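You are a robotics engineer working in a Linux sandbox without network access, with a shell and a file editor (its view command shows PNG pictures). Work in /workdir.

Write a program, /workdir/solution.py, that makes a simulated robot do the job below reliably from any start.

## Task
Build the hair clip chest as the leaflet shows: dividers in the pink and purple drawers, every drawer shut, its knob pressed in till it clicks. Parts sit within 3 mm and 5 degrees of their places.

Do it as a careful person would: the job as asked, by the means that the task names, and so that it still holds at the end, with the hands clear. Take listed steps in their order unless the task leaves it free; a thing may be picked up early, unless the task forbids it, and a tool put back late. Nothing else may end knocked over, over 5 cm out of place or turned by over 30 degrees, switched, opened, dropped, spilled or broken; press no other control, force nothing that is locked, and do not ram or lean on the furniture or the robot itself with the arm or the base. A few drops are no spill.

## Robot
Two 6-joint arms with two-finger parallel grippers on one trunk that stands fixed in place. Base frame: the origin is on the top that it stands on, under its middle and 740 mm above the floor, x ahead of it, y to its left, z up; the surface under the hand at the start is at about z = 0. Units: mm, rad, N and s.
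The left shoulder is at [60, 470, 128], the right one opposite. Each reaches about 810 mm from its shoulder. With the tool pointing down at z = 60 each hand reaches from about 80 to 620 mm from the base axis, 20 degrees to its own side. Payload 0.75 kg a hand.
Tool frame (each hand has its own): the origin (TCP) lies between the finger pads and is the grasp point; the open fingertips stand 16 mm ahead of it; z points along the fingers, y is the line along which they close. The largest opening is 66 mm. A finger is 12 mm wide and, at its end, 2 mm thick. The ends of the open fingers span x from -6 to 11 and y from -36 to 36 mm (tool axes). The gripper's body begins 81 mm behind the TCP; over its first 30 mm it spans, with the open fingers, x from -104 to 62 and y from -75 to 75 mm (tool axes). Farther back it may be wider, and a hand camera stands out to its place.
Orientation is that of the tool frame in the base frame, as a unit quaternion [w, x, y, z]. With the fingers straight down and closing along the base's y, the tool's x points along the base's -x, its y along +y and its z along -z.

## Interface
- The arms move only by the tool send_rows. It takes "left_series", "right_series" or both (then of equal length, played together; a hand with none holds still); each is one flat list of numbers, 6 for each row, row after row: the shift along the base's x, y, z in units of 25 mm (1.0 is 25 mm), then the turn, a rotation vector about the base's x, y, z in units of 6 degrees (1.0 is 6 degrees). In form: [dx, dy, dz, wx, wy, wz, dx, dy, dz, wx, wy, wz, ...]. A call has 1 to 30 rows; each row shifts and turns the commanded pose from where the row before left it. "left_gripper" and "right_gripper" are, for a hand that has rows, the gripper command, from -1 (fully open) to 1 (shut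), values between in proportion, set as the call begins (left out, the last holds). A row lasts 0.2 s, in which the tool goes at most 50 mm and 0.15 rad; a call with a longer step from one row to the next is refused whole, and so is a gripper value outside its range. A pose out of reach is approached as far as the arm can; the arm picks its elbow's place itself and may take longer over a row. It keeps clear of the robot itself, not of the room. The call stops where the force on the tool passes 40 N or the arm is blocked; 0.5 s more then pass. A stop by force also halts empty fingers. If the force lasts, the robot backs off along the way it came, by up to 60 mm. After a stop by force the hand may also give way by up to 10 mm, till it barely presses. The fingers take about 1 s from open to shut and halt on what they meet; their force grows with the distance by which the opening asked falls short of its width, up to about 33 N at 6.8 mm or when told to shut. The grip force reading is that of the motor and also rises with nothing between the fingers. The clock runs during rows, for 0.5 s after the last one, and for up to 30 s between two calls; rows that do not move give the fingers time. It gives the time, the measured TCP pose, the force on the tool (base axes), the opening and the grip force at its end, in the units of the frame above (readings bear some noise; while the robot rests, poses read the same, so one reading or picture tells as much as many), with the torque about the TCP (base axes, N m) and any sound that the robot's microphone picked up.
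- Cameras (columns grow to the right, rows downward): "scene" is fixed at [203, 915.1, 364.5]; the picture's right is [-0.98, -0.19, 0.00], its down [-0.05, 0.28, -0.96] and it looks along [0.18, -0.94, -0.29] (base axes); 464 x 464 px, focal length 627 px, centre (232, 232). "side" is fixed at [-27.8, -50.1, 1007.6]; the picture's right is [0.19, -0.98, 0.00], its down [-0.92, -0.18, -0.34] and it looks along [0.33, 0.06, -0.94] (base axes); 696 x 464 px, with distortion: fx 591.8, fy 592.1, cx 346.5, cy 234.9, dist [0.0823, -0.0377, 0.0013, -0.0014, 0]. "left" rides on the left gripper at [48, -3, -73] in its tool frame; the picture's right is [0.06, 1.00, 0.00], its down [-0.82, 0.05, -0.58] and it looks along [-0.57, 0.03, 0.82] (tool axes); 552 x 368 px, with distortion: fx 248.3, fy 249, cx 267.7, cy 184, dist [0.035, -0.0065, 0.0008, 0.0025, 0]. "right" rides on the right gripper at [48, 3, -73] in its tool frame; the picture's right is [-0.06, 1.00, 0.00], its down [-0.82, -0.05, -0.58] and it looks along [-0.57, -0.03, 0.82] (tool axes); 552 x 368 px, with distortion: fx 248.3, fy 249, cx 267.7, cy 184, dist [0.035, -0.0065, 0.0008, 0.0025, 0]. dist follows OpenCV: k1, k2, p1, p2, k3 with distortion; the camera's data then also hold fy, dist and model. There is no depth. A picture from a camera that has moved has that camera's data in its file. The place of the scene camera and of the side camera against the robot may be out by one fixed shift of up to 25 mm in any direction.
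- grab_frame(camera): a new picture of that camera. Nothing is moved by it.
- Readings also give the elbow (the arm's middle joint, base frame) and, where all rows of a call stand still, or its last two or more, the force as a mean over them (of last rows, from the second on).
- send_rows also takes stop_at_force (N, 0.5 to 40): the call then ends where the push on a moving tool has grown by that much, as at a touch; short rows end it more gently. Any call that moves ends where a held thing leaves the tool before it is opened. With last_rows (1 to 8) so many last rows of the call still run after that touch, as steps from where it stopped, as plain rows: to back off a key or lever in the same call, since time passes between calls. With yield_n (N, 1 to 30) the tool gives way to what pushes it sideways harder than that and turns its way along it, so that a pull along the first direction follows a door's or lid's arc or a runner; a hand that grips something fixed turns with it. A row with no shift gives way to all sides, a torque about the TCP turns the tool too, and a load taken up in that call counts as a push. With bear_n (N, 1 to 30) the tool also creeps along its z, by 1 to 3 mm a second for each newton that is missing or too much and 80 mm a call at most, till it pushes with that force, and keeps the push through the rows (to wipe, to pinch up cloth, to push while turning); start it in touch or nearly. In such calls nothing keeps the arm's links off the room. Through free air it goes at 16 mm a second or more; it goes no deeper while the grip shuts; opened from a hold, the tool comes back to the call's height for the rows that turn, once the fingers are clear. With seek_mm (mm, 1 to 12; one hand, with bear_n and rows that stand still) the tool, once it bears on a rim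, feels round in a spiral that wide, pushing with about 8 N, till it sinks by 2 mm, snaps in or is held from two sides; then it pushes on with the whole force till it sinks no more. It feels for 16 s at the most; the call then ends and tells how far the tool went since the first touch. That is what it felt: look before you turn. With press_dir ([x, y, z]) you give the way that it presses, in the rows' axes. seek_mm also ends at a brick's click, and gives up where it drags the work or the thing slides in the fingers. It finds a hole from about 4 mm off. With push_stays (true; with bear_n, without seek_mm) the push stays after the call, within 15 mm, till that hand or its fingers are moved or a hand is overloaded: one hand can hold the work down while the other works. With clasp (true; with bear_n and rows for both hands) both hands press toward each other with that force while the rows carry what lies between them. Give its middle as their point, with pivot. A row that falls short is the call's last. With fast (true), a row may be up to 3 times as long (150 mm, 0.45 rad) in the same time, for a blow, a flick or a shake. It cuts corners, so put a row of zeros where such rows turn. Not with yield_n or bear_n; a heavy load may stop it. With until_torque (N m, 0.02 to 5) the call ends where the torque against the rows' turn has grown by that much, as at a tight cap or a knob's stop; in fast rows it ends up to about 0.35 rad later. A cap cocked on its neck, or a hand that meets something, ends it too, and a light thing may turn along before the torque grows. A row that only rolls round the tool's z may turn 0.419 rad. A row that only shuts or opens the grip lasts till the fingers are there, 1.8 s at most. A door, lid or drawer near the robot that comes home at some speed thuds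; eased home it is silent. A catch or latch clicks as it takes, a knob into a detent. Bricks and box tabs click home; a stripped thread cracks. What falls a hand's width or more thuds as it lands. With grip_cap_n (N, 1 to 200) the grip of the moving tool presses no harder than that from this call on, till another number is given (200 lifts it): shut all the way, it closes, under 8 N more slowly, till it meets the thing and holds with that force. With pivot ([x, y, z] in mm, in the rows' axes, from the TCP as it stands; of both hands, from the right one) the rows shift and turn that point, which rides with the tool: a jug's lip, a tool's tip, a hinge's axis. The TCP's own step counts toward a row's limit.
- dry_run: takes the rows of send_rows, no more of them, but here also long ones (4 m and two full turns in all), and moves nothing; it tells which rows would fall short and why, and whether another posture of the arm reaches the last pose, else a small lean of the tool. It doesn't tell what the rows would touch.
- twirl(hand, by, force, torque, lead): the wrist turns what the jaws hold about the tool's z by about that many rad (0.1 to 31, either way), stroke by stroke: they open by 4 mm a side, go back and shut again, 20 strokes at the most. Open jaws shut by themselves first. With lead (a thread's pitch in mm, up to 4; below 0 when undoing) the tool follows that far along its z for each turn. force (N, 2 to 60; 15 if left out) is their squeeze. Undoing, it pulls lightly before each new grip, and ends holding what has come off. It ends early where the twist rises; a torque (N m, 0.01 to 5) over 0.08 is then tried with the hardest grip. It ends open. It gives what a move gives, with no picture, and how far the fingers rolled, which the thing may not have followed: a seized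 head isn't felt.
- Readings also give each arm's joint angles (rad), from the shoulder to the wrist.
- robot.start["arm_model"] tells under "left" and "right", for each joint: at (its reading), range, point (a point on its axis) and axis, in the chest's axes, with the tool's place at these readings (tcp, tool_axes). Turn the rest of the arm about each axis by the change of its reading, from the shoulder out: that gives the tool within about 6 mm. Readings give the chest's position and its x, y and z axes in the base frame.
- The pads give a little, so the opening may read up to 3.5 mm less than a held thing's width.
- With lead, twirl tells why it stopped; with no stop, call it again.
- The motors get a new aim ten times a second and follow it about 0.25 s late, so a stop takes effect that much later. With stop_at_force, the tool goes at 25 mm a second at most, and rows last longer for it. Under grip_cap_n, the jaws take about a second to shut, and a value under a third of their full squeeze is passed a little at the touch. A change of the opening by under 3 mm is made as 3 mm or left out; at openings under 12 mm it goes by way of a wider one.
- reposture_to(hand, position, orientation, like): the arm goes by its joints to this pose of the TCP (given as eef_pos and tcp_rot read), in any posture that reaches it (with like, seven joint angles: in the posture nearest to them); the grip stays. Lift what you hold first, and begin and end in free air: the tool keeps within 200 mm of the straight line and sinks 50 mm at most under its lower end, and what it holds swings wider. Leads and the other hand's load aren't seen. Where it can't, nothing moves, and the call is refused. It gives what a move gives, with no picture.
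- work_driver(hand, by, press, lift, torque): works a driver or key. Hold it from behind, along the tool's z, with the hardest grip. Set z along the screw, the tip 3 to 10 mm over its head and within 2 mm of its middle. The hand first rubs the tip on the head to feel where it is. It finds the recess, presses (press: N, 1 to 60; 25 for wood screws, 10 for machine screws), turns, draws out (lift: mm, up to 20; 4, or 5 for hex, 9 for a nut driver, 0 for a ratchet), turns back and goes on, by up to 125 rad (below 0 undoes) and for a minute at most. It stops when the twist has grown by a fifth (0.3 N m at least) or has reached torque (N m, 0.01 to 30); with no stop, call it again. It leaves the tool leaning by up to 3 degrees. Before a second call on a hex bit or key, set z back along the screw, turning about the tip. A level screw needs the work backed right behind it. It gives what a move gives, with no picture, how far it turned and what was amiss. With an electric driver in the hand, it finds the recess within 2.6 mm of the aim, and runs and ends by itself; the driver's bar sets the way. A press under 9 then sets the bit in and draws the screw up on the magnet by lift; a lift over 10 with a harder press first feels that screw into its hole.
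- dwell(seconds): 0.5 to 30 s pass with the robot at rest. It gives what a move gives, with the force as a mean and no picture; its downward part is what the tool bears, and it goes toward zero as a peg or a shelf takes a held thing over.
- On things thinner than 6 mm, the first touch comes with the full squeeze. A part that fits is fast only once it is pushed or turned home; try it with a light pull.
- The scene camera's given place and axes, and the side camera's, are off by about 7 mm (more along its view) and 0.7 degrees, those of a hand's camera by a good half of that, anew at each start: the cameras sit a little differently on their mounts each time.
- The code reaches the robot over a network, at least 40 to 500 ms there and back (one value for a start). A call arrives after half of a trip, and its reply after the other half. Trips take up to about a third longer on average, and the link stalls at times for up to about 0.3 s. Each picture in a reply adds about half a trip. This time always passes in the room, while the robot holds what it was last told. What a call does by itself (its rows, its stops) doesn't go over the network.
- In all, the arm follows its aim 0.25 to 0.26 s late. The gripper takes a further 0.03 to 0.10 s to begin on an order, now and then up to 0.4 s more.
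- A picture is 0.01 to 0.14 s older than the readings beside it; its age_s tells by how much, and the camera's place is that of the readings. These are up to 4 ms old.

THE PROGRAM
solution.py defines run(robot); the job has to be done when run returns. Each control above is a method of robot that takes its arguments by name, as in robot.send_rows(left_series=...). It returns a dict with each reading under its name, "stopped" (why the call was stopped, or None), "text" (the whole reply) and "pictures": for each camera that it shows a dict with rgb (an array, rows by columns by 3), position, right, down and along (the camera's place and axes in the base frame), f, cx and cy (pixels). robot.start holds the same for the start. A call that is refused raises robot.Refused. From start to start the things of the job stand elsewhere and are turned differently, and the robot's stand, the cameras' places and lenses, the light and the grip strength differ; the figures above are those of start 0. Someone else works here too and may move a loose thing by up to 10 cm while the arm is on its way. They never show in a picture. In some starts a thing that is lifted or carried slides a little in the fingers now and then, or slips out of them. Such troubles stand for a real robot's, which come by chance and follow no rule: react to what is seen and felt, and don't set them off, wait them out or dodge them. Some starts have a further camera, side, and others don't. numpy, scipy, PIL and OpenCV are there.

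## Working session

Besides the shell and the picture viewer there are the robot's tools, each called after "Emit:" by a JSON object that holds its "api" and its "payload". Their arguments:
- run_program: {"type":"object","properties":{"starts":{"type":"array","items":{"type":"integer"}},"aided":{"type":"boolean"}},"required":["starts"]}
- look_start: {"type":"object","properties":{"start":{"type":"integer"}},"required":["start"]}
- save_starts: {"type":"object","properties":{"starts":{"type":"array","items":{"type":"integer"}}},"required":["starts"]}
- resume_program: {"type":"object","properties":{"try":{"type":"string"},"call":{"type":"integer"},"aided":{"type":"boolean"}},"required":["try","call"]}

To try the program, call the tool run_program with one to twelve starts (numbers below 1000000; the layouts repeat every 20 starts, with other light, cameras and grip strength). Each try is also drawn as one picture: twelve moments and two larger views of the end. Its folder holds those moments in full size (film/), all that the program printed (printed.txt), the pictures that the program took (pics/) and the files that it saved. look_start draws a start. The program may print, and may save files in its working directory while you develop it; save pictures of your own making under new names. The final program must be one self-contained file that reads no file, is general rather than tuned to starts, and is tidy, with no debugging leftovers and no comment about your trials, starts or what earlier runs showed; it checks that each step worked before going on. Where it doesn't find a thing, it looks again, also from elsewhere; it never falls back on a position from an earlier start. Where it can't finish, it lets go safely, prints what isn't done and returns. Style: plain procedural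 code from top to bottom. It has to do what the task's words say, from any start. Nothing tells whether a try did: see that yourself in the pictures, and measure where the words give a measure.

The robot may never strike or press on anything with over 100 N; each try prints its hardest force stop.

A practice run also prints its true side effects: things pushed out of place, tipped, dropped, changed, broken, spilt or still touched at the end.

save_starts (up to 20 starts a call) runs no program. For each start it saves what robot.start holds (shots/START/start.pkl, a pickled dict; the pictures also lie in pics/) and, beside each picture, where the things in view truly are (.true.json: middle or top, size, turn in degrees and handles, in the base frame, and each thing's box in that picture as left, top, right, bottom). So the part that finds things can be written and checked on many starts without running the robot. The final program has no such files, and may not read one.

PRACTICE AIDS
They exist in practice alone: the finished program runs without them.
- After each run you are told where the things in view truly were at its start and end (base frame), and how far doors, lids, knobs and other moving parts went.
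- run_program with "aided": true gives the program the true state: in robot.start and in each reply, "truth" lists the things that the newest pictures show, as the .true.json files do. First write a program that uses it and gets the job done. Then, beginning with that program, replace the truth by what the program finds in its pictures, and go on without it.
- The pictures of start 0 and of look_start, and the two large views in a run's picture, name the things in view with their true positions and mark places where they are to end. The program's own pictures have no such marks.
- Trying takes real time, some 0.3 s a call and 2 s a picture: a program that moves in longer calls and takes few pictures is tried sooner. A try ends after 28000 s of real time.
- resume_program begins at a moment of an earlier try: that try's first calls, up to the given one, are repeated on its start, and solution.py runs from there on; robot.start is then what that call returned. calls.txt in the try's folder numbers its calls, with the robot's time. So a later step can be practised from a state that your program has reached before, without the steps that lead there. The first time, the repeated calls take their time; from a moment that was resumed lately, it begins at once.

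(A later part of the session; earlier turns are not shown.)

```bash
cd /workdir && cat src/f_hands.py
```

```text
# ---------------------------------------------------------------- moving among the parts

PARK = dict(left=shift(250, 300, 230) @ DOWN, right=shift(270, -300, 230) @ DOWN)
BODY = np.array([(x, y, z) for x in np.linspace(-104, 62, 8) for y in np.linspace(-75, 75, 7) for z in (-81, -110)]
                + [(x, y, -62) for x in (30, 64) for y in (-21, 0, 21)]
                + [(x, y, z) for x in (-35, 35) for y in (-35, 35) for z in (-140, -170, -200)])


def other_hand(hand):
    return "left" if hand == "right" else "right"


def held(hand):
    return next((name for name, part in parts.items() if part["hand"] == hand), None)


def clashes(points, margin, but=None):
    """Whether any of the points comes within the margin of a known part."""
    for name in known():
        form, p = shape(parts[name]["kind"]), carry(inverse(where(name)), points)
        if name != but and ((p > form["low"] - margin) & (p < form["high"] + margin)).all(1).any():
            return True
    return False


def cramped(T, name):
    """Whether the gripper's body at T is too near the table, the robot's pole or any part but the one named."""
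    points = carry(T, BODY)
    near_pole = np.linalg.norm(points[:, :2], axis=1) < np.where(points[:, 2] < 120, 66, 25)
    return points[:, 2].min() < 13 or near_pole.any() or clashes(points, np.array([12, 12, 4]), name)


def stop_leaning(robot, hand):
    """Takes the hand off the chest if it holds that down."""
    arm = arms[hand]
    if arm["leaning"] is not None:
        push, arm["leaning"] = arm["leaning"], None
        bear(robot, hand, arm["q"], push, 0 * push)
        move(robot, hand, shift(z=35) @ tool(hand), pace=10)


def travel(robot, hand, goal):
    """Rises till all is clear, crosses by the joints so that the wrist turns the way it can, and comes down to the goal."""
    stop_leaning(robot, hand)
    here, name = tool(hand), held(hand)
    points = np.vstack([BODY, *finger_points(FINGER_HULLS[0], arms[hand]["width"])]
                       + ([carry(parts[name]["pose"], shape(parts[name]["kind"])["edges"][::5, :3])] if name else []))
    for height in np.arange(min(here[2, 3], goal[2, 3]), 330, 15):
        up, over = (shift(z=max(0.0, height - T[2, 3])) @ T for T in (here, goal))
        rise, end = line(hand, true_joints(hand), [up], 15.0), solve(hand, over)
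        if end is None:
            raise Trouble("a pose is out of reach")
        count = int(max(np.abs(end - rise[-1]).max() / 0.11, norm(over[:3, 3] - up[:3, 3]) / 28)) + 2
        across = []
        for f in (1 - np.cos(np.linspace(0, np.pi, count + 1)[1:])) / 4 + np.linspace(0, 0.5, count + 1)[1:]:
            between = rise[-1] + (end - rise[-1]) * f
            T = chain(hand, between)[0]
            raised = solve(hand, shift(z=max(0.0, height - T[2, 3])) @ T, between)
            across.append(between if raised is None else raised)
        swept = np.vstack([carry(chain(hand, q)[0], points) for q in rise[-1:] + across])
        if swept[:, 2].min() > 45 and not clashes(swept, np.array([25, 25, 18])):
            break
    drive(robot, hand, [readings_for(hand, q) for q in rise + across + line(hand, end, [goal], 15.0)])


def park(robot, hand):
    if norm(tool(hand)[:3, 3] - PARK[hand][:3, 3]) > 40:
        travel(robot, hand, PARK[hand])


def make_way(robot, hand, point):
    """Parks the other hand, unless that holds the chest down well away from the point."""
    other = other_hand(hand)
    if arms[other]["leaning"] is None or point[1] < tool(other)[1, 3] + 130:
        park(robot, other)


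def grasps(point, turns, leans):
    """Tool poses in a part's axes with the pads at the point, each with a cost: the first lean is the best."""
    return [(shift(*point) @ spin(Z, turn) @ spin(Y, -lean) @ DOWN @ pose(-PAD), abs(lean - leans[0]) / 100)
            for turn in turns for lean in leans]


def easiest(hand, options, *places):
    """The grasp that strains the arm least with the part at and just above these places, and its cost."""
    costs = [cost + strain(hand, *[shift(z=rise) @ T @ G for T in places for rise in (0, 45)]) for G, cost in options]
    return options[int(np.argmin(costs))][0], min(costs)


# ---------------------------------------------------------------- looking for parts

SURVEY_ROWS = (318, 200, 430)


def look_down(robot, hand, point, distance, leans=(0, 15, 30, 45)):
    """A picture from above with the point clear of the fingers, or None if the arm can't get there."""
    options = [(G @ shift(0.325 * distance - 17, 0, -distance), cost + 0.3 * (turn != 0)) for turn in (0, 40, -40, 80, -80)
               for G, cost in grasps((0, 0, 0), (turn,), leans)]
    costs = [cost + strain(hand, pose(point) @ G) for G, cost in options]
    if min(costs) == np.inf:
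        return None
    make_way(robot, hand, point)
    travel(robot, hand, pose(point) @ options[int(np.argmin(costs))][0])
    set_grip(robot, hand, 66)
    return look(robot, hand)


def survey(robot, rows, kind=None):
    """Looks the table over in rows, with each hand on its own side, till a part of the kind is found."""
    for hand in arms:
        park(robot, hand)
    for x in rows:
        for hand, lanes in (("left", (370, 215, 60)), ("right", (-60, -215, -370))):
            for y in lanes:
                view = look_down(robot, hand, (x, y, 0), 220, (-10, 5, 20, 35))
                if view:
                    take_stock(view)
                if kind and loose(kind):
                    return


def look_for(robot, hand, kind, point, distance):
    """Looks at a point, with the other hand if need be. Returns the parts of the kind that it makes out afresh."""
    view = look_down(robot, hand, point, distance) or look_down(robot, other_hand(hand), point, distance)
    if not view:
        return []
    for name in loose(kind):
        parts[name]["lost"] = share_in_view(view, name) > 0.7 and not sight(view, name, (0,))
    others = loose(kind)
    discover(view, [kind])
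    return [name for name in loose(kind) if name not in others]


def find(robot, hand, kind):
    """A loose part of the kind, freshly made out from close above. One that has strayed comes first."""
    for tries in range(6):
        seen = []
        if kind in strays:
            spot = strays.pop(kind)
            for ahead in (0, -90, 70):
                seen = seen or look_for(robot, hand, kind, spot + ahead * X, 240)
        if not loose(kind):
            survey(robot, SURVEY_ROWS, kind)
        if not loose(kind):
            break
        name = min(seen or loose(kind), key=lambda name: norm(where(name)[:2, 3] - (250, 0)))
        spot = np.mean(bounds(kind, where(name)), axis=0)
        lose(name)
        seen = look_for(robot, hand, kind, spot, max(130, 2.1 * norm(shape(kind)["high"][:2])) * (1 + 0.1 * tries))
        if seen:
            del strays[kind]
            return min(seen, key=lambda other: norm(where(other)[:3, 3] - spot))
    raise Trouble("no loose " + kind + " part is to be seen")


def sight_all(robot, hand, *names):
    """Takes a picture and measures the parts in it. Returns those that did not show."""
    view = look(robot, hand)
    return [name for name in names if not sight(view, name)]


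def must_see(robot, hand, *names):
    """Measures the parts, if need be again from higher up. A loose one that does not show counts as lost."""
    unseen = sight_all(robot, hand, *names)
    if unseen:
        move(robot, hand, shift(z=15) @ tool(hand), pace=8)
        unseen = sight_all(robot, hand, *unseen)
    for name in unseen:
        if not parts[name]["built"] and not parts[name]["hand"]:
            lose(name)
        raise Trouble(name + " is not where it was")


# ---------------------------------------------------------------- taking and placing

# Per kind: grasps, the width between the pads, and the opening on the way in.
GRIPS = dict(base=(grasps((0, 0, PLINTH + STOREY - 16), (90, -90), (0, 15, -15, 25, -25, 35, -35)), 6, 34),
             tier=(grasps((0, 0, STOREY - 14), (90,), (0, 10, 20, 30, 40)), 6, 30),
             top=(grasps((0, 0, 30), (180,), (-20, -30, -40)), 12, 30),
             divider=(grasps((0, 0, 25), (90,), (0, 10, 20, 30, 40)), 49, 62),
             knob=(grasps((0, 0, 16), (0,), (45, 52)), 15, 25),
             **dict.fromkeys(DRAWERS, (grasps((0, -34, 18), (90,), (0, 10, -10, 20)), 56, 66)))
# The like for shifting a part that lies too awkwardly for those.
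SPARE_GRIPS = dict(knob=(grasps((-1, 0, 14), (0,), (90, 70, 110, 52, 128)), 15, 25),
                   **dict.fromkeys(DRAWERS, (grasps((0, -44, 27), (0, 180), (0, 20, -20, 35, -35)), 6, 26)))
SIDE_STEPS = ((0, 0), (0, 0), (1, 0), (-1, 0), (0, 1), (0, -1), (1, 1), (-1, -1), (1, -1), (-1, 1), (2, 0), (-2, 0), (0, 2), (0, -2))


def grip_holds(hand):
    return -3.8 < arms[hand]["width"] - arms[hand]["gripped"] < 1.5


def choose_grasp(hands, name, options, *places):
    """The hand and the grasp that take a part to the places most easily, if need be by another of its like sides."""
    choices = [(np.inf, None, None, shift())]
    for side in LIKE_SIDES.get(parts[name]["kind"], [shift()]):
        T = where(name) @ side
        roomy = [(G, cost) for G, cost in options if abs((T @ G)[2, 1]) < 0.25 and not cramped(T @ G, name)]
        for hand in hands if roomy else ():
            G, cost = easiest(hand, roomy, T, *places)
            turned = parts[name]["kind"] == "top" and abs(wrap(heading(T) - heading(places[0]))) > 90
            choices.append((cost + turned, hand, G, side))
    _, hand, G, side = min(choices, key=lambda choice: choice[0])
    respin(name, side)
    return hand, G


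def take_hold(hand, name, G):
    """Enters a part as held: the pads centre it and square it, and leave the rest as it stood."""
    parts[name].update(origin=where(name), grasp=G, racked=False)
    G = nudge(G, step_to(G, inverse(where(name)) @ tool(hand)) * (1, 0, 1, 0, 1, 0))
    A = adjoint(G @ pose(PAD))
    put(name, inverse(G), A @ sigmas(np.array([1.0, 0.5, 1.0]), np.array([2.0, 2.0, 1.5])) @ A.T, hand=hand)


def choose_rest(view, name):
    """A lying knob is level or tipped onto its collar. That looks alike from above, but not in this slanted view."""
    T = where(name)
    head = pose(carry(T, (0, 0, 14)))
    other = head @ spin(unit(np.cross(T[:3, 2], Z)), -25 if T[2, 2] > 0.2 else 25) @ inverse(head) @ T
    first = merit_of(measure(view, name, play(name, 1)))
    parts[name]["pose"] = other
    log('  rest', first, merit_of(measure(view, name, play(name, 1))))
    if merit_of(measure(view, name, play(name, 1))) < first + 1:
        parts[name]["pose"] = T


def rake(robot, hand, goal):
    """Where a finger has landed on a rack, draws the knob between the open fingers sideways till both can sink.

    Returns how far they stay short of the grasp.
    """
    racks = np.mean([part["origin"][:3, 3] for part in parts.values() if part["kind"] in ("divider", "knob") and "origin" in part], 0)
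    away = 17 if (goal[:3, 3] - racks) @ goal[:3, 1] > 0 else -17
    lightly = shift(z=tool(hand)[2, 3] - goal[2, 3] - 1)
    for aside in (goal @ shift(y=away), goal @ shift(y=-away)):
        press(robot, hand, goal, lightly @ goal, lightly @ aside, aside)
        goal, miss = aside, settle(robot, hand, aside, 1.2, PAD)
        log('  raked', step_to(tool(hand), goal))
        if miss < 4:
            break
    return miss


def pick(robot, hand, name, G, width, opening):
    """Looks at the part twice on the way in, grips it, checks the grip and lifts it, unless it is the base."""
    make_way(robot, hand, where(name)[:3, 3])
    travel(robot, hand, where(name) @ G @ shift(z=-65))
    set_grip(robot, hand, 66)
    lying = parts[name]["kind"] == "knob" and not parts[name]["racked"]
    if lying:
        choose_rest(look(robot, hand), name)
    must_see(robot, hand, name)
    set_grip(robot, hand, opening)
    move(robot, hand, where(name) @ G @ shift(z=-26), pace=12)
    must_see(robot, hand, name)
    goal = where(name) @ G
    arms[hand].update(way_out=[goal @ shift(z=-40)], gripped=width)
    move(robot, hand, goal @ shift(z=-20), goal, pace=7)
    miss = settle(robot, hand, goal, 0.9, PAD)
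    log('  pick miss', name, step_to(tool(hand), goal) * [1, 1, 1, 57, 57, 57])
    if miss > 4 and lying and goal[2, 2] < -0.9:
        miss = rake(robot, hand, goal)
    if miss > 4.5:
        move(robot, hand, arms[hand]["way_out"].pop(), pace=8)
        raise Blocked("something is in the way of " + name)
    set_grip(robot, hand, 0)
    if not grip_holds(hand):
        set_grip(robot, hand, opening)
        raise Trouble("the grip on " + name + " failed")
    take_hold(hand, name, G)
    arms[hand]["way_out"] = []
    if name != "base":
        move(robot, hand, shift(z=25) @ tool(hand), pace=6)


def spare_place(kind):
    """A free place before the chest where a drawer can stand or a knob can lie."""
    rest = shift(z=7.5) @ spin(Y, -90) @ spin(Z, 180) if kind == "knob" else shift()
    places = [where("base") @ shift(x, -150) @ rest for x in (0, -50, 50)]
    return min(places, key=lambda place: clashes(place[None, :3, 3], 25))


def shift_aside(robot, name):
    """Takes a part any way that it can be reached, and puts it down in the open."""
    kind = parts[name]["kind"]
    options, width, opening = SPARE_GRIPS.get(kind, ([], 0, 0))
    hand, G = choose_grasp(arms, name, options, spare_place(kind))
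    if hand is None:
        raise Trouble(name + " is out of reach")
    pick(robot, hand, name, G, width, opening)
    set_down(robot, hand)


def fetch(robot, hand, kind, *places):
    """Finds a part of the kind that is to go to the places, picks it up and lifts it clear, unless the hand holds one."""
    options, width, opening = GRIPS[kind]
    for other in arms:
        if held(other) and (other != hand or arms[other]["gripped"] != width):
            set_down(robot, other)
    for _ in range(3):
        if held(hand):
            return held(hand)
        name = find(robot, hand, kind)
        G = choose_grasp([hand], name, options, *places)[1]
        try:
            if G is None:
                raise Blocked("there is no room for the hand at " + name)
            pick(robot, hand, name, G, width, opening)
        except Blocked:
            shift_aside(robot, name)
    if not held(hand):
        raise Trouble("no " + kind + " part can be taken")
    return held(hand)


def holding(name, place):
    """The tool pose that has the held part at the place."""
    return place @ inverse(parts[name]["pose"])


def offset(name, place, point=(0, 0, 0)):
    """How far a point of the part is from where the place has it, in the place's axes."""
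    return carry(inverse(place) @ where(name), point) - point


def line_up(robot, hand, name, mouth, way, side_step, point=(0, 0, 0)):
    """Brings the held part just before the mouth of its seat, or a step to the side of that.

    way is the direction that leads in, in the part's axes. Returns a function that gives the tool's pose with the
    part so many mm in.
    """
    aside = 0.7 * np.array(side_step) @ [axis for axis in (X, Y, Z) if abs(axis @ way) < 0.5]
    settle(robot, hand, holding(name, mouth @ pose(aside - 2.5 * way)), 0.45, carry(parts[name]["pose"], point))
    before, stand = tool(hand), offset(name, mouth, point)
    log('  before', stand, turn_of(inverse(mouth) @ where(name)) * 57.3, aside)
    miss = stand - aside + 2.5 * way
    if norm(miss - way * max(0.0, miss @ way)) > 4.5:
        raise Trouble(name + " can't be lined up")
    return lambda depth: pose(mouth[:3, :3] @ (aside + depth * way - stand)) @ before


def work_in(robot, hand, name, at, way, watch, eye=None, point=(0, 0, 0), push=5.5, depth=2.2, force=0):
    """Pushes the held part into its seat, at least by the depth; at() is its pose at the mouth.

    Before each push the camera of the hand named eye measures the parts to watch.
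    """
    for side_step in SIDE_STEPS:
        sight_all(robot, eye or hand, *watch)
        along, load = line_up(robot, hand, name, at(), way, side_step, point), force * at()[:3, :3] @ way
        press(robot, hand, tool(hand), along(push))
        log('  pressed', offset(name, at(), point))
        if force:
            bear(robot, hand, arms[hand]["q"], 0 * load, load)
            log('  borne', offset(name, at(), point))
        if offset(name, at(), point) @ way > depth:
            return
        if force:
            bear(robot, hand, arms[hand]["q"], load, 0 * load)
        press(robot, hand, tool(hand), along(-4), pace=3)
    raise Trouble(name + " does not go in")


def set_down(robot, hand):
    """Puts the held part down: a drawer or a knob in the open, any other where it stood."""
    name, kind = held(hand), parts[held(hand)]["kind"]
    place = spare_place(kind) if kind in SPARE_GRIPS else parts[name]["origin"]
    goal = place @ parts[name]["grasp"]
    goal[2, 3] += max(0.0, place[2, 3] - (goal @ parts[name]["pose"])[2, 3])
    make_way(robot, hand, place[:3, 3])
    travel(robot, hand, shift(z=30) @ goal)
    press(robot, hand, shift(z=30) @ goal, goal, pace=5)
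    set_grip(robot, hand, min(66, arms[hand]["width"] + 18))
    put(name, place, sigmas(3, 3))
    lose(name)
    move(robot, hand, tool(hand) @ shift(z=-50), pace=10)


def back_out(robot, hand):
    """Notes a dropped part, leaves the work the way the hand came, and makes sure of the arm's command."""
    arm, name = arms[hand], held(hand)
    way_out, arm["way_out"] = arm["way_out"], []
    if name:
        take_readings(robot.dwell(seconds=1))
    if name and not grip_holds(hand):
        lose(name)
    if arm["leaning"] is None:
        move(robot, hand, *way_out or [shift(z=15) @ tool(hand)], pace=8)
        take_command(robot, hand)


def recover(robot, afresh):
    """After trouble: backs both hands out, trusts the filter less, and puts held parts down to begin afresh."""
    for hand, arm in arms.items():
        offsets = np.arange(arm["slot"], arm["slot"] + 6)
        belief["P"][offsets, offsets] += 0.003 ** 2
    for action in (back_out, set_down) if afresh else (back_out,):
        for hand in arms:
            try:
                if action is back_out or (held(hand) and parts[held(hand)]["kind"] != "divider"):
                    action(robot, hand)
            except (Trouble, robot.Refused) as trouble:
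                print("Trouble:", trouble)
```

```bash
cd /workdir && cat src/g_steps.py
```

```text
# ---------------------------------------------------------------- the steps of the leaflet

def chest_spot():
    """Where both arms reach the chest, clear of the trays on either side, and the middle of the lane between those."""
    y = where("base")[1, 3]
    spans = [np.array(bounds(parts[name]["kind"], where(name)))[:, 1] for name in known() if name != "base"]
    # The second nearest part on each side counts, so that one false sighting does no harm.
    right = sorted([y - 200] * 2 + [high for _, high in spans if high < y])[-2]
    left = sorted([y + 200] * 2 + [low for low, _ in spans if low > y])[1]
    y = min(max(0, right + 115), left - 133)
    return shift(346 + 0.22 * min(y, 0), y) @ spin(Z, -90 + 0.28 * min(y, 0)), (left + right) / 2


def base_route(hand, G, share):
    """The base's poses on the way to its spot. It makes a share of its turn in the lane, the way that the wrist can."""
    start, (spot, lane) = where("base"), chest_spot()
    ends = [solve(hand, T @ G) for T in (start, spot)]
    turn = 0.0
    if share == 1 and ends[0] is not None and ends[1] is not None:
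        turn = np.degrees(ends[0][5] - ends[1][5]) * jacobian(hand, ends[0])[1][5, 5]
    turn = share * (turn + wrap(heading(spot) - heading(start) - turn))
    stops = [(lane, f) for f in (0, 1 / 3, 2 / 3, 1)] + [(spot[1, 3], 1)]
    return [start, shift(z=6) @ start] + [shift(spot[0, 3], y, start[2, 3] + 6) @ spin(Z, heading(start) + turn * f) for y, f in stops]


def plan_base():
    """The hand, the grasp and the share of the turn that take the base toward its spot with least strain."""
    plans = []
    for G, cost in GRIPS["base"][0]:
        for hand in arms if not cramped(where("base") @ G, "base") else ():
            for share in (1, 0.5, 0):
                route = base_route(hand, G, share)
                poses = [T @ G for T in route] + [route[0] @ G @ shift(z=-65), shift(z=70) @ route[-1] @ G]
                plans.append((cost + 3 * (1 - share) + strain(hand, *poses) / 3, hand, G, share))
    best = min(plans, key=lambda plan: plan[0], default=[np.inf])
    if best[0] == np.inf:
        raise Trouble("the base is out of reach")
    return best[1:]


def slide_base(robot, hand, G, share):
    """Takes the base by its middle wall and leads it just over the table."""
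    pick(robot, hand, "base", G, *GRIPS["base"][1:])
    route = base_route(hand, inverse(parts["base"]["pose"]), share)
    table = route[0][2, 3]
    try:
        press(robot, hand, *[holding("base", T) for T in route], pace=12)
        beyond = pose(np.clip(route[-1][:3, 3] - where("base")[:3, 3], -15, 15) * (X + Y)) @ route[-1]
        press(robot, hand, holding("base", route[-1]), holding("base", beyond), pace=5)
        press(robot, hand, holding("base", beyond), shift(z=table - where("base")[2, 3]) @ tool(hand), pace=5)
        log('  base', offset("base", route[-1]), share, hand)
    finally:
        put("base", shift(*where("base")[:2, 3], table) @ spin(Z, heading(where("base"))),
            sigmas(np.array([3, 3, 1]), np.array([0.3, 0.3, 2])))
        set_grip(robot, hand, 40)
        move(robot, hand, shift(z=70) @ tool(hand))
    find(robot, hand, "base")


def place_base(robot):
    """Brings the base to where both arms reach it, with its front toward the robot."""
    find(robot, "left", "base")
    view = look_down(robot, "right", where("base")[:3, 3], 230)
    if view:
        sight(view, "base")
    for _ in range(3):
        spot = chest_spot()[0]
        slide_base(robot, *plan_base())
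        log('  base end', offset("base", spot), where("base")[:3, 3], heading(where("base")))
        if norm(offset("base", spot)) < 14 and abs(wrap(heading(where("base")) - heading(spot))) < 8:
            break
    else:
        raise Trouble("the base does not follow")
    parts["base"]["built"] = True
    # The plinth tells the base from a tier, but its edges are too soft for fine work.
    edges = shape("base")["edges"]
    shape("base")["edges"] = edges[edges[:, 2] > PLINTH + 0.1]


def seat_on(storey):
    """The pose of the tier or top that sits on the storey, in the storey's axes."""
    return shift(z=STOREY + PLINTH * (storey == "base"))


def drawer_place(storey, side):
    """A shut drawer's pose in the axes of its storey."""
    return shift(31.5 * side, -2.0, 3.5 + PLINTH * (storey == "base"))


def put_drawer(robot, colour, storey, side):
    """Slides a drawer in as far as the fingers let it go."""
    hand, rear = "right", (0, 47, 10)

    def at(out, up=0.0):
        return where(storey) @ drawer_place(storey, side) @ shift(0, -out, up)

    name = fetch(robot, hand, colour, at(110), at(30))
    travel(robot, hand, holding(name, at(125, 20)))
    must_see(robot, hand, name, storey)
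    arms[hand]["way_out"] = [holding(name, at(105, 3))]
    move(robot, hand, holding(name, at(105, 3)), holding(name, at(99, 2.5)), pace=8)
    work_in(robot, hand, name, lambda: at(95, 2.5), Y, [storey, name], point=rear)
    press(robot, hand, *[holding(name, at(out, up)) for out, up in ((90, 2.5), (80, 2), (30, 2), (28, -0.5))], pace=5)
    log('  slid', offset(name, at(28), rear), turn_of(inverse(at(0)) @ where(name)) * 57.3)
    out = -offset(name, at(0))[1]
    if out > 38:
        raise Trouble(name + " sticks")
    set_grip(robot, hand, 66)
    attach(name, storey, drawer_place(storey, side) @ shift(y=-out), sigmas(np.array([0.4, 2, 0.3]), 0.4))
    arms[hand]["way_out"] = []
    return name


def shut_drawer(robot, name, storey, side):
    """Pushes the drawer home with the fingertips."""
    hand = "right"
    tip = shift(0, -47, 17) @ spin(Z, 90) @ spin(Y, -25) @ DOWN @ shift(2.3, 0, -15.5)

    def at(out, up=0.0):
        return where(storey) @ drawer_place(storey, side) @ shift(0, -out, up)

    sight_all(robot, hand, storey, name)
    out = -offset(name, at(0))[1]
    move(robot, hand, shift(z=30) @ tool(hand), at(out + 12, 32) @ tip, at(out + 8) @ tip, pace=10)
    set_grip(robot, hand, 24)
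    press(robot, hand, at(out + 8) @ tip, at(min(out, 8)) @ tip, at(-2.5) @ tip, at(-2.5) @ tip, pace=4)
    log('  home', step_to(at(0) @ tip, tool(hand)))
    attach(name, storey, drawer_place(storey, side), sigmas(np.array([0.4, 1.5, 0.3]), 0.3))
    above = [(tip @ spin(Y, 25 - lean), lean / 100) for lean in (0, 12, 25)]
    move(robot, hand, at(15) @ tip, at(15, 60) @ easiest(hand, above, at(15, 30))[0], pace=12)
    set_grip(robot, hand, 66)
    must_see(robot, hand, storey, name)
    log('  end', offset(name, at(0)), turn_of(inverse(at(0)) @ where(name)) * 57.3)
    if offset(name, at(0))[1] < -2:
        raise Trouble(name + " is not shut")


def put_divider(robot, drawer, storey):
    """Leads a divider between the drawer's ribs and lets it slide down."""
    hand = "left"

    def at(z, forward=0):
        return where(drawer) @ shift(0, DIVIDER_PLACE[1, 3] - forward, z)

    name = fetch(robot, hand, "divider", at(12))
    travel(robot, hand, holding(name, at(52, 36)))
    must_see(robot, hand, storey, drawer, name)
    arms[hand]["way_out"] = [holding(name, at(48))]
    move(robot, hand, holding(name, at(48)), holding(name, at(38)), pace=6)
    work_in(robot, hand, name, lambda: at(DRAWER_HEIGHT), -Z, [storey, drawer, name], push=4.5)
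    work_in(robot, hand, name, lambda: at(RIB_HEIGHT), -Z, [storey, drawer, name], depth=3)
    # The fingertips stay above the storey's walls, as they would wedge between those when they open.
    for _ in range(4):
        rise = (where(storey) @ seat_on(storey))[2, 3] + 2.5 - carry(tool(hand), FINGER_LINES.reshape(-1, 3))[:, 2].min()
        log('  rise', rise)
        if abs(rise) < 2:
            break
        press(robot, hand, tool(hand), shift(z=rise) @ tool(hand))
    sight_all(robot, hand, storey, drawer, name)
    log('  in', offset(name, at(0)))
    if abs(offset(name, at(0))[1]) > 4 or offset(name, at(RIB_HEIGHT))[2] > -2:
        raise Trouble(name + " has missed its slot")
    set_grip(robot, hand, 53)
    attach(name, drawer, DIVIDER_PLACE, sigmas(np.array([0.7, 0.7, 3]), 1))
    arms[hand]["way_out"] = []
    return name


def divider_rise(robot, name, drawer, storey):
    """How high the divider stands over the drawer's floor, as seen from above; infinite if it does not show."""
    set_grip(robot, "left", 62)
    view = look(robot, "left")
    if not (sight(view, storey) and sight(view, drawer)):
        raise Trouble(drawer + " is not where it was")
    attach(name, drawer, DIVIDER_PLACE, sigmas(np.array([0.2, 0.2, 4]), 0.7))
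    seen = sight(view, name, (0,))
    log('  end', seen, offset(name, where(drawer) @ DIVIDER_PLACE), turn_of(inverse(where(drawer)) @ where(name)) * 57.3)
    return offset(name, where(drawer) @ DIVIDER_PLACE)[2] if seen else np.inf


def seat_divider(robot, name, drawer, storey):
    """Checks that the divider stands on the drawer's floor, and presses it down if not."""
    hand = "left"
    above = shift(z=where(drawer)[2, 3] + 71 - tool(hand)[2, 3]) @ tool(hand)
    move(robot, hand, above, pace=8)
    if divider_rise(robot, name, drawer, storey) > 2:
        tip = above.copy()
        tip[:3, 3] = carry(where(drawer) @ DIVIDER_PLACE, (0, 0, 28)) - tip[:3, :3] @ (3, 0, 15.5)
        set_grip(robot, hand, 16)
        move(robot, hand, shift(z=20) @ tip, pace=8)
        press(robot, hand, shift(z=20) @ tip, shift(z=-5) @ tip, pace=3)
        touch = tool(hand)[2, 3] - tip[2, 3]
        log('  touch', touch)
        move(robot, hand, above, pace=8)
        if divider_rise(robot, name, drawer, storey) > 3 and touch > 5.5:
            raise Trouble(name + " does not stand in its slot")
    attach(name, drawer, DIVIDER_PLACE, sigmas(0.4, 0.7))


def watch_seam(robot, storey):
    """Brings the right hand's camera to where it sees the storey's front and side, and what comes down on it."""
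    hand, seat = "right", where(storey) @ seat_on(storey)
    stands = [seat @ shift(z=5) @ spin(Z, 180 - bearing) @ spin(Y, -60) @ DOWN @ pose(-PAD) @ shift(18, 0, -170)
              for bearing in (55, 48, 62, 69, 76, 41)]
    stand = stands[int(np.argmin([strain(hand, T, T @ shift(z=-50)) + 0.03 * k for k, T in enumerate(stands)]))]
    set_grip(robot, hand, 66)
    travel(robot, hand, stand @ shift(z=-50))
    arms[hand]["way_out"] = [stand @ shift(z=-50)]
    move(robot, hand, stand)
    must_see(robot, hand, storey)


def gap_under(name, storey):
    """How high the highest corner of a tier or the top stands over its seat."""
    return max(offset(name, where(storey) @ seat_on(storey), (x, y, 0))[2] for x in (-64, 64) for y in (-46, 46))


def put_on(robot, kind, storey):
    """Presses a tier or the top onto the pegs of the storey below, while the other hand's camera watches."""
    hand = "left"

    def at(z):
        return where(storey) @ seat_on(storey) @ shift(z=z)

    name = fetch(robot, hand, kind, at(0))
    watch_seam(robot, storey)
    travel(robot, hand, holding(name, at(30)))
    must_see(robot, hand, name)
    must_see(robot, "right", storey, name)
    arms[hand]["way_out"] = [holding(name, at(22))]
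    move(robot, hand, holding(name, at(22)), holding(name, at(11)), pace=6)
    work_in(robot, hand, name, lambda: at(6), -Z, [storey, name], eye="right", push=3, depth=3, force=14)
    bear(robot, hand, arms[hand]["q"], -8 * Z, -18 * Z)
    bear(robot, hand, arms[hand]["q"], -18 * Z, -2 * Z)
    sight_all(robot, "right", storey, name)
    log('  home', offset(name, at(0)), turn_of(inverse(at(0)) @ where(name)) * 57.3, gap_under(name, storey))
    if gap_under(name, storey) > 2.5:
        raise Trouble(name + " does not go down")
    set_grip(robot, hand, 30)
    attach(name, storey, seat_on(storey), sigmas(0.3, 0.25))
    arms[hand]["way_out"] = []
    return name


def check_on(robot, name, storey):
    """Lifts the hand away and checks that the tier or the top stays on the storey."""
    move(robot, "left", shift(z=where(name)[2, 3] + 90 - tool("left")[2, 3]) @ tool("left"), pace=10)
    must_see(robot, "right", storey, name)
    log('  end', offset(name, where(storey) @ seat_on(storey)), gap_under(name, storey))
    if gap_under(name, storey) > 2.5:
        raise Trouble(name + " does not sit on " + storey)
    move(robot, "right", tool("right") @ shift(z=-50))
    arms["right"]["way_out"] = []


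def hold_down(robot):
    """Sets the right hand's fingertips on the front of the top and leans on it, so that the chest stands firm."""
    hand = "right"
    if arms[hand]["leaning"] is not None:
        return

    def at(z):
        return where("top") @ shift(0, -24, 10 + z) @ spin(Z, 90) @ spin(X, 25) @ spin(Y, 15) @ DOWN @ shift(2.3, 0, -15.5)

    park(robot, "left")
    set_grip(robot, hand, 66)
    travel(robot, hand, at(45))
    must_see(robot, hand, "top")
    set_grip(robot, hand, 0)
    move(robot, hand, at(6), pace=8)
    press(robot, hand, at(6), at(-3))
    push = -20 * Z - 3 * where("top")[:3, 1]
    reply = bear(robot, hand, arms[hand]["q"], push / 6, push)
    arms[hand]["leaning"] = push
    log('  held', step_to(at(0), tool(hand)), reply["right_ft_force"])


# Where the pin's tip is wiped to, about the hole as it is seen. Along x, the line of sight, that is least certain.
WIPES = ((0, 0), (-4, 0), (0, 0), (4, 0), (4, 2), (0, 2), (-4, 2), (-4, -2), (0, -2), (4, -2), (0, 0), (0, 0))


def hole(drawer, out):
    """The pose of a knob whose pin's tip is so far before the drawer's hole."""
    return where(drawer) @ shift(0, -47 - out, HOLE_HEIGHT) @ spin(X, 90) @ spin(Z, -70) @ shift(z=-0.7)


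def ajar(drawer, storey):
    """How far the drawer stands out of its shut place."""
    return max(0.0, -offset(drawer, where(storey))[1] - 1.5)


def clicked():
    return any("snap" in sound or "click" in sound for sound in sounds)


def pin_depth(name, drawer):
    return -offset(name, hole(drawer, 0))[2]


def lead_pin(robot, name, drawer, storey):
    """Sets the pin on the hole and wipes it about till it sinks in. A drawer that is ajar shuts on the way."""
    hand = "left"
    for _ in range(3):
        sight_all(robot, hand, storey, drawer, name)
        along, out = line_up(robot, hand, name, hole(drawer, 0), -Z, (0, 0)), ajar(drawer, storey)
        press(robot, hand, tool(hand), along(out + 1.5))
        loosen([drawer], sigmas(np.array([0, 0.5 + out / 4, 0]), 0))
        parts[drawer]["pose"] = where(drawer) @ shift(y=out)
        mouth, step = hole(drawer, 0), np.zeros(3)
        inward = -mouth[:3, 2]
        bear(robot, hand, arms[hand]["q"], 0 * inward, 5 * inward)
        for target in WIPES:
            log('  wipe', offset(name, mouth), target)
            if pin_depth(name, drawer) > 1.2 and not clicked():
                wipe(robot, hand, -unit(step), 8 * inward)
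                log('  sunk', offset(name, mouth))
            if pin_depth(name, drawer) > 2.2 or clicked():
                return
            step = mouth[:3, :2] @ (target - offset(name, mouth)[:2])
            wipe(robot, hand, step, 5 * inward + 2 * unit(step))
        bear(robot, hand, arms[hand]["q"], 5 * inward, 0 * inward)
        press(robot, hand, tool(hand), along(out - 4.5), pace=3)
    raise Trouble(name + " does not find its hole")


def press_home(robot, inward, most):
    """Presses ever harder along a line, with so many N at most, till the knob clicks."""
    hand, start, force = "left", tool("left"), 4
    q = arms[hand]["q"]
    while force < most and not clicked():
        gone = (tool(hand)[:3, 3] - start[:3, 3]) @ inward
        log('  push', force, gone)
        q = readings_for(hand, line(hand, true_joints(hand), [pose(inward * np.clip(gone + 1, 0, 3)) @ start], 50)[-1])
        bear(robot, hand, q, force * inward, (force + 4) * inward)
        force += 4
    log('  pushed', force, clicked())
    bear(robot, hand, q, force * inward, inward)


def beside(drawer, storey):
    """The shift that takes something before the drawer out to the chest's left."""
    return pose(where(storey)[:3, 0] * -(135 + offset(drawer, where(storey))[0]))


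def insert_knob(robot, drawer, storey):
    """Brings a knob before the drawer from the side, presses it in and lets go."""
    hand = "left"
    name = fetch(robot, hand, "knob", hole(drawer, 0))
    hold_down(robot)
    before = holding(name, hole(drawer, 18))
    travel(robot, hand, beside(drawer, storey) @ before)
    arms[hand]["way_out"] = [before, beside(drawer, storey) @ before]
    move(robot, hand, before)
    if drawer in sight_all(robot, hand, storey, drawer, name):
        raise Trouble(drawer + " is not where it was")
    move(robot, hand, holding(name, hole(drawer, 5)), pace=6)
    sounds.clear()
    lead_pin(robot, name, drawer, storey)
    press_home(robot, -hole(drawer, 0)[:3, 2], 20)
    if not clicked():
        sight_all(robot, hand, storey, drawer, name)
        log('  unclicked', pin_depth(name, drawer))
        if pin_depth(name, drawer) < 1.8:
            raise Trouble(name + " is not in its hole")
    attach(name, drawer, inverse(where(drawer)) @ hole(drawer, -4.9), sigmas(np.array([0.5, 0.5, 1.5]), 1))
    back = tool(hand) @ shift(z=-28)
    arms[hand]["way_out"] = [back, beside(drawer, storey) @ back]
    set_grip(robot, hand, 30)
    return name


def put_knob(robot, drawer, storey):
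    """Fits the drawer's knob, and presses it with the fingertips if it has not clicked or the drawer has crept out."""
    hand = "left"
    name = next((name for name, part in parts.items() if part["kind"] == "knob" and part["carrier"] == drawer), None)
    if not held(hand):
        hold_down(robot)
    if name:
        back = where(name) @ parts[name]["grasp"] @ shift(z=-28)
        set_grip(robot, hand, 30)
        travel(robot, hand, beside(drawer, storey) @ back)
        arms[hand]["way_out"] = [back, beside(drawer, storey) @ back]
    else:
        name = insert_knob(robot, drawer, storey)
    back, aside = arms[hand]["way_out"]
    move(robot, hand, back, pace=10)
    loosen([drawer, name], sigmas(np.array([0, 1.5, 0]), 0))
    if name in sight_all(robot, hand, storey, name) and not clicked():
        lose(name)
        raise Trouble(name + " has fallen out")
    out = ajar(drawer, storey)
    log('  end', offset(name, where(storey)), out)
    if out > 1.5 or not clicked():
        tip, inward = where(name) @ parts[name]["grasp"], -hole(drawer, 0)[:3, 2]
        tip[:3, 3] = carry(where(name), (0, 0, 20.2)) - tip[:3, :3] @ (6, 0, 15.5)
        near = pose(-5 * inward) @ tip
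        set_grip(robot, hand, 0)
        move(robot, hand, near, pace=8)
        press(robot, hand, near, pose((out + 3) * inward) @ tip, pace=4)
        press_home(robot, inward, 28)
        press(robot, hand, tool(hand), near, back, pace=4)
    if not clicked():
        raise Trouble(name + " does not click")
    move(robot, hand, aside)
    arms[hand]["way_out"] = []


# ---------------------------------------------------------------- the job

def attempt(robot, step, *arguments):
    """Carries a step out, trying again after trouble."""
    for tries_left in (4, 3, 2, 1, 0):
        try:
            return step(robot, *arguments)
        except (Trouble, robot.Refused) as trouble:
            print("Trouble:", trouble)
            log('TROUBLE', trouble)
            recover(robot, afresh=tries_left in (3, 1))
            if not tries_left:
                raise


def build(robot, to_do):
    """Goes through the leaflet, striking each finished stage off the list."""
    attempt(robot, survey, SURVEY_ROWS[:1])
    attempt(robot, place_base)
    storey, drawers = "base", []
    for colour in DRAWERS:
        pair = []
        for side in (-1, 1):
            pair.append(attempt(robot, put_drawer, colour, storey, side))
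            attempt(robot, shut_drawer, pair[-1], storey, side)
        to_do.pop(0)
        if colour != "green":
            for drawer in pair:
                attempt(robot, seat_divider, attempt(robot, put_divider, drawer, storey), drawer, storey)
            to_do.pop(0)
        drawers += [(drawer, storey) for drawer in reversed(pair)]
        below, storey = storey, attempt(robot, put_on, "top" if colour == "pink" else "tier", storey)
        attempt(robot, check_on, storey, below)
        to_do.pop(0)
    for drawer, storey in drawers:
        attempt(robot, put_knob, drawer, storey)
    to_do.pop(0)


def clear_hands(robot):
    for hand in arms:
        if held(hand):
            set_down(robot, hand)
    for hand in arms:
        park(robot, hand)


def run(robot):
    for state in (arms, parts, belief, strays, shapes, sounds):
        state.clear()
    set_up_arms(robot.start)
    set_up_filter(robot.start)
    to_do = ["purple drawers", "their dividers", "first tier", "green drawers", "second tier", "pink drawers",
             "their dividers", "top", "knobs"]
    try:
        for hand in arms:
            take_command(robot, hand)
        build(robot, to_do)
    except (Trouble, robot.Refused):
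        print("Not done:", ", ".join(to_do))
    try:
        attempt(robot, clear_hands)
    except (Trouble, robot.Refused):
        print("The hands could not be cleared.")
```

```bash
cd /workdir && cat dev/dbg.py dev/x3.py dev/dry.sh dev/dry.py dev/ed.py dev/stat.py
```

```text
import pickle,time,sys
np.set_printoptions(precision=2,suppress=True,linewidth=200)
def bright(a):
    a=a.astype(float); return np.clip(255*(a/np.percentile(a,99.5))**0.8,0,255).astype(np.uint8)
def draw(view,fits,k=1.5,mask=True):
    im=cv2.resize(bright(view['rgb'][:,:,::-1]),None,fx=k,fy=k,interpolation=cv2.INTER_CUBIC)
    if mask:
        for c in cv2.findContours((~view['free']).astype(np.uint8),cv2.RETR_LIST,cv2.CHAIN_APPROX_SIMPLE)[0]: cv2.polylines(im,[(c*k).astype(np.int32)],True,(255,255,0))
    for f in fits:
        if not f: continue
        for u,m in zip(f['pixels'],f['matched']): cv2.circle(im,tuple(np.round(((u+.5)*k-.5)*8).astype(int)),8,(0,255,0) if m>.4 else (0,0,255),-1,cv2.LINE_AA,3)
        cv2.putText(im,'%s %.2f'%(f['kind'][:3],f['quality']),tuple((f['pixels'].mean(0)*k-(30,0)).astype(int)),0,.45,(255,0,0),1,cv2.LINE_AA)
    return im
def sheet(ims,cols=2,path='/workdir/v/a.jpg'):
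    ims=list(ims)+[ims[0]*0]*(-len(ims)%cols);cv2.imwrite(path,np.vstack([np.hstack(ims[i:i+cols]) for i in range(0,len(ims),cols)]))
def kind_of(n):
    for k in('base','tier','top','divider','purple','green','pink','knob'):
        if k in n: return k
def truth_pose(t): return shift(t['centre'][0],t['centre'][1],t['foot_top_z'][0])@spin(Z,t['yaw'])
def reset(s):
    arms.clear();parts.clear();belief.clear();set_up_arms(s);set_up_filter(s)

LOGF=[]
def log(*a):
    if not LOGF: LOGF.append(open('out.txt','w'))
    print(*a,file=LOGF[0],flush=True)
def snap(view,fits,name):
    cv2.imwrite(name+'.jpg',draw(view,fits))
def keep(view,name):
    pickle.dump(dict(pic={k:view[k] for k in('rgb','f','fy','cx','cy','dist','hand')},arms=arms,parts=parts,belief=belief),open(name+'.pkl','wb'))
def see_all(robot,h,name,kinds=('base','tier','purple','green','pink')):
    v=look(robot,h);F=[];msg=''
    share=lambda n:in_view(v,carry(expect(h,n)[0],shape(parts[n]['kind'])['edges'][:,:3])).mean()
    for n in sorted(parts,key=lambda n:-share(n)):
        T=expect(h,n)[0]
        if share(n)<.35 or T[2,3]>380 or parts[n]['kind'] not in kinds: continue
        f=measure(v,n);F.append(f)
        if f:
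            msg+=' %s %.2f (%.1f)'%(n,f['quality'],norm(carry(f['pose'],(0,0,20))-carry(T,(0,0,20))))
            if f['quality']>.6: absorb(h,n,f)
    log(name,h,msg);snap(v,F,name);keep(v,name);return v
def from_truth(s):
    c={}
    for t in sorted(s['truth'],key=lambda t:(round(t['centre'][0]/60),t['centre'][1])):
        k=kind_of(t['name']);c[k]=c.get(k,0)+1
        put(k+('' if k in('base','top') else str(c[k])),truth_pose(t),sigmas(np.array([7,7,.5]),np.array([.2,.2,2])),k)
NOTE=dict(view=None,fits={},n=0,save=True)
def note(view,name,slack,fit):
    if view is not NOTE['view']:
        NOTE.update(view=view,fits={},n=getattr(NOTE.get('robot'),'n',NOTE['n']+1))
        if NOTE['save']: keep(view,'%04d'%NOTE['n'])
    NOTE['fits'][name]=fit
    h=view['hand']
    log('    [%d %s] %s s%g'%(NOTE['n'],h[0],name,slack),'none' if not fit else 'q%.2f n%d chi%.0f'%(fit['quality'],fit['support'],surprise(h,name,fit)),step_to(expect(h,name)[0],fit['pose'])*[1,1,1,57,57,57] if fit else '')
    if NOTE['save']: cv2.imwrite('%04d.jpg'%NOTE['n'],draw(view,NOTE['fits'].values()))
class Proxy:
    def __init__(s,r,n=0): s.r=r;s.n=n;s.start=r.start;s.Refused=r.Refused;NOTE['robot']=s;s.last=r.start;s.t=0
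    def __getattr__(s,k):
        def f(**a):
            s.n+=1;x=getattr(s.r,k)(**a);s.last=x;s.t=x.get('t',s.t)
            if x.get('truth'): s.truth=x['truth']
            if x['stopped']: log('  STOP',s.n,x['stopped'])
            for l in x['text'].split('\n'):
                if l and k!='grab_frame' and not l.startswith(('t:','left_','right_','chest ','left joints allow','right joints allow','stops so far','stopped in')): log('  TEXT',s.n,l)
            return x
        return f
def checkpoint(robot,tag):
    log('== %s at call %d t=%.0f cpu=%.0f'%(tag,robot.n,robot.t,time.process_time()))
    pickle.dump(dict(arms=arms,parts=parts,belief=belief,strays=strays,n=robot.n),open('cp_%s.pk'%tag,'wb'))
def resume(robot,path):
    d=pickle.load(open(path,'rb'))
    for a,k in((arms,'arms'),(parts,'parts'),(belief,'belief')): a.clear();a.update(d[k])
    strays.update(d.get('strays',{}))
    for p in parts.values(): p.setdefault('carrier',None)
    if parts['base']['built']: shape('base')['edges']=shape('base')['edges'][shape('base')['edges'][:,2]>PLINTH+.1]
    return Proxy(robot,d['n'])
RESUME=('042_start95',32)
UNTIL=None
class Halt(BaseException): pass
_attempt,_run,_take=attempt,run,take_command
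DONE=[];STEP=[0]
def attempt(robot,step,*a):
    k=STEP[0];STEP[0]+=1
    if k<len(DONE): return DONE[k]
    r=_attempt(robot,step,*a);DONE.append(r)
    log('== %d %s %s at call %d t=%.0f cpu=%.0f'%(k,step.__name__,r,robot.n,robot.t,time.process_time()))
    pickle.dump(dict(arms=arms,parts=parts,belief=belief,strays=strays,n=robot.n,done=DONE),open('cp_%d.pk'%k,'wb'))
    if k==UNTIL: raise Halt
    return r
def run(robot):
    try:
        if robot.start['t']>1:
            path='/workdir/runs/%s/cp_%d.pk'%RESUME
            robot=resume(robot,path);DONE.extend(pickle.load(open(path,'rb'))['done'])
            try: build(robot,list(range(9)))
            except (Trouble,robot.Refused) as e: print('Not done',e)
            attempt(robot,clear_hands)
        else: _run(Proxy(robot))
    except Halt: pass
cd /workdir; export OMP_NUM_THREADS=1 OPENBLAS_NUM_THREADS=1
(python3 dev/dry.py "range(10)" "$1" > v/d1.txt &  python3 dev/dry.py "range(10,20)" "$1" > v/d2.txt; wait); cat v/d1.txt v/d2.txt | cut -c1-230
exec(open('/workdir/dev/lib.py').read())
import json,traceback,collections
log=lambda *a:None
TRUE=[];WORST={};STEP=['']
def load(n):
    s=pickle.load(open('/workdir/shots/%d/start.pkl'%n,'rb'));T={}
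    for f in glob.glob('/workdir/shots/%d/pics/*.true.json'%n):
        for t in json.load(open(f))['things']:
            k=kind_of(t['name']) if 'tray' not in t['name'] and 'rack' not in t['name'] and 'leaflet' not in t['name'] else None
            if 'knob' in t['name'] and k: k='knob'
            if k: T[(k,tuple(t['centre']))]=t
    out=[]
    for (k,c),t in T.items():
        P=shift(c[0],c[1],t['foot_top_z'][0])@spin(Z,t['yaw'])
        if k=='knob' and t['foot_top_z'][1]-t['foot_top_z'][0]<17: P=shift(c[0],c[1],0)@spin(Z,t['yaw'])@shift(10,0,0)@RESTS['knob'][1]
        out.append((k,P))
    ks=[P for k,P in out if k=='knob'];top=[P for k,P in out if k=='top'][0]
    out=[o for o in out if o[0]!='knob']+[('knob',shift(top[0,3]-179+dx,top[1,3]+2+dy,6)) for dx in(0,40) for dy in(-40,0,40)]
    return s,out
def worst(key,v):
    if v<WORST.get(key,(1e9,))[0]: WORST[key]=(round(float(v),2),STEP[0])
def drive(robot,hand,path,origin=None):
    arm=arms[hand];L=arm['limits'];other='left' if hand=='right' else 'right'
    ob=carry(tool(other),np.r_[BODY,[[0,0,0]]])
    for q in path:
        worst('limit',min((q-L[:,0]).min(),(L[:,1]-q).min()));worst('elbow',q[2])
        T,ax,pl=chain(hand,q);p=carry(T,BODY);low=p[p[:,2]<120]
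        if len(low): worst('pole',np.linalg.norm(low[:,:2],axis=1).min())
        worst('wall',pl[2][1]+505)
        tt=chain(hand,q+joint_error(hand,q))[0];p=carry(tt,BODY)
        worst('hands',np.linalg.norm(p[:,None]-ob,axis=2).min());worst('table',p[:,2].min())
    arm['q']=path[-1];arm['command']=chain(hand,path[-1])[0]
settle=lambda robot,hand,goal,*a:move(robot,hand,goal) or 0
def bear(robot,hand,q,a,b):
    if hand=='left' and norm(b)>10: sounds.append('snap')
    return collections.defaultdict(int)
def set_grip(robot,hand,w): arms[hand]['width']=w
wipe=lambda *a:None
pin_depth=lambda *a:3
gap_under=lambda *a:0
ajar=lambda *a:0
clicked=lambda:True
grip_holds=lambda *a:True
take_command=lambda *a:None
look=lambda robot,hand:dict(hand=hand)
sight=lambda *a:True
choose_rest=lambda *a:None
share_in_view=lambda v,n:0
def take_stock(v): discover(v,list(COUNTS))
def discover(v,kinds):
    for k,P in TRUE:
        if k not in kinds: continue
        used=[p for p in parts.values() if p['kind']==k and not p['lost'] and norm(p.get('origin',p['pose'])[:3,3]-P[:3,3])<5]
        free=[n for n in parts if parts[n]['kind']==k and parts[n]['lost']]
        if not used and free: put(free[0],P,sigmas(1,1));parts[free[0]]['racked']=False
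_lose=lose
def lose(name):
    if name=='base':
        TRUE[:]=[(k,where('base') if k=='base' else P) for k,P in TRUE];parts['base'].pop('origin',None)
    _lose(name)
PLANS=[];_sb=slide_base
def slide_base(r,h,G,sh): PLANS.append((h[0],sh));_sb(r,h,G,sh)
def attempt(robot,step,*a):
    STEP[0]='%s%s'%(step.__name__,list(a));return step(robot,*a)
def dry(n,seed):
    s,TRUE[:]=load(n);WORST.clear();PLANS.clear()
    for st in(arms,parts,belief,shapes,strays): st.clear()
    set_up_arms(s);set_up_filter(s);rng=np.random.default_rng(seed)
    for a in arms.values(): a['offset']=rng.normal(0,.025,6)
    rack=[P for k,P in TRUE if k=='knob']
    res='ok'
    try: build(None,list(range(9)));clear_hands(None)
    except Trouble as e: res='FAIL %s %s @%s'%(STEP[0],e,[f.name+':%d'%f.lineno for f in traceback.extract_tb(e.__traceback__)][-4:-1])
    b=where('base');print(n,seed,res,'(%d %d %d)'%(b[0,3],b[1,3],heading(b)),PLANS,{k:v for k,v in WORST.items() if v[0]<dict(limit=.05,elbow=.3,pole=66,wall=5,hands=30,table=12)[k]},flush=True)
if __name__=='__main__':
    for n in eval(sys.argv[1]):
        for seed in eval(sys.argv[2]): dry(n,seed*20+n)
def sub(path,old,new):
    s=open(path).read()
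    assert s.count(old)==1,(path,old,s.count(old))
    open(path,'w').write(s.replace(old,new))
def block(path,start,end,new):
    s=open(path).read();i=s.index(start);j=s.index(end,i+1) if end else len(s)
    open(path,'w').write(s[:i]+new+s[j:])
A,B,C,D,E,F,G=['/workdir/src/'+n+'.py' for n in 'a_geo b_arm c_model d_vis e_filter f_hands g_steps'.split()]
import sys,glob,re
for d in sorted(glob.glob('/workdir/runs/%s_*'%sys.argv[1])):
    t=open(d+'/out.txt').read();p=open(d+'/printed.txt').read()
    div=re.findall(r'  end (True|False) \[([^\]]*)\]',t)
    print(d[14:],'snaps',t.count('heard: snap'),'dividers',[round(float(x.split()[2]),1) if s=='True' else None for s,x in div],
          'moved',len(re.findall(r'moved (?:base|tier)[ \d]* (?:2|4|8|16)\n',t)),'pressed',t.count('pressed'),'wipes',t.count('  wipe'),'other sounds',[l.split('heard: ')[1] for l in t.split('\n') if 'heard' in l and 'snap' not in l],'|',p.strip().replace('\n','; ')[:150])
```

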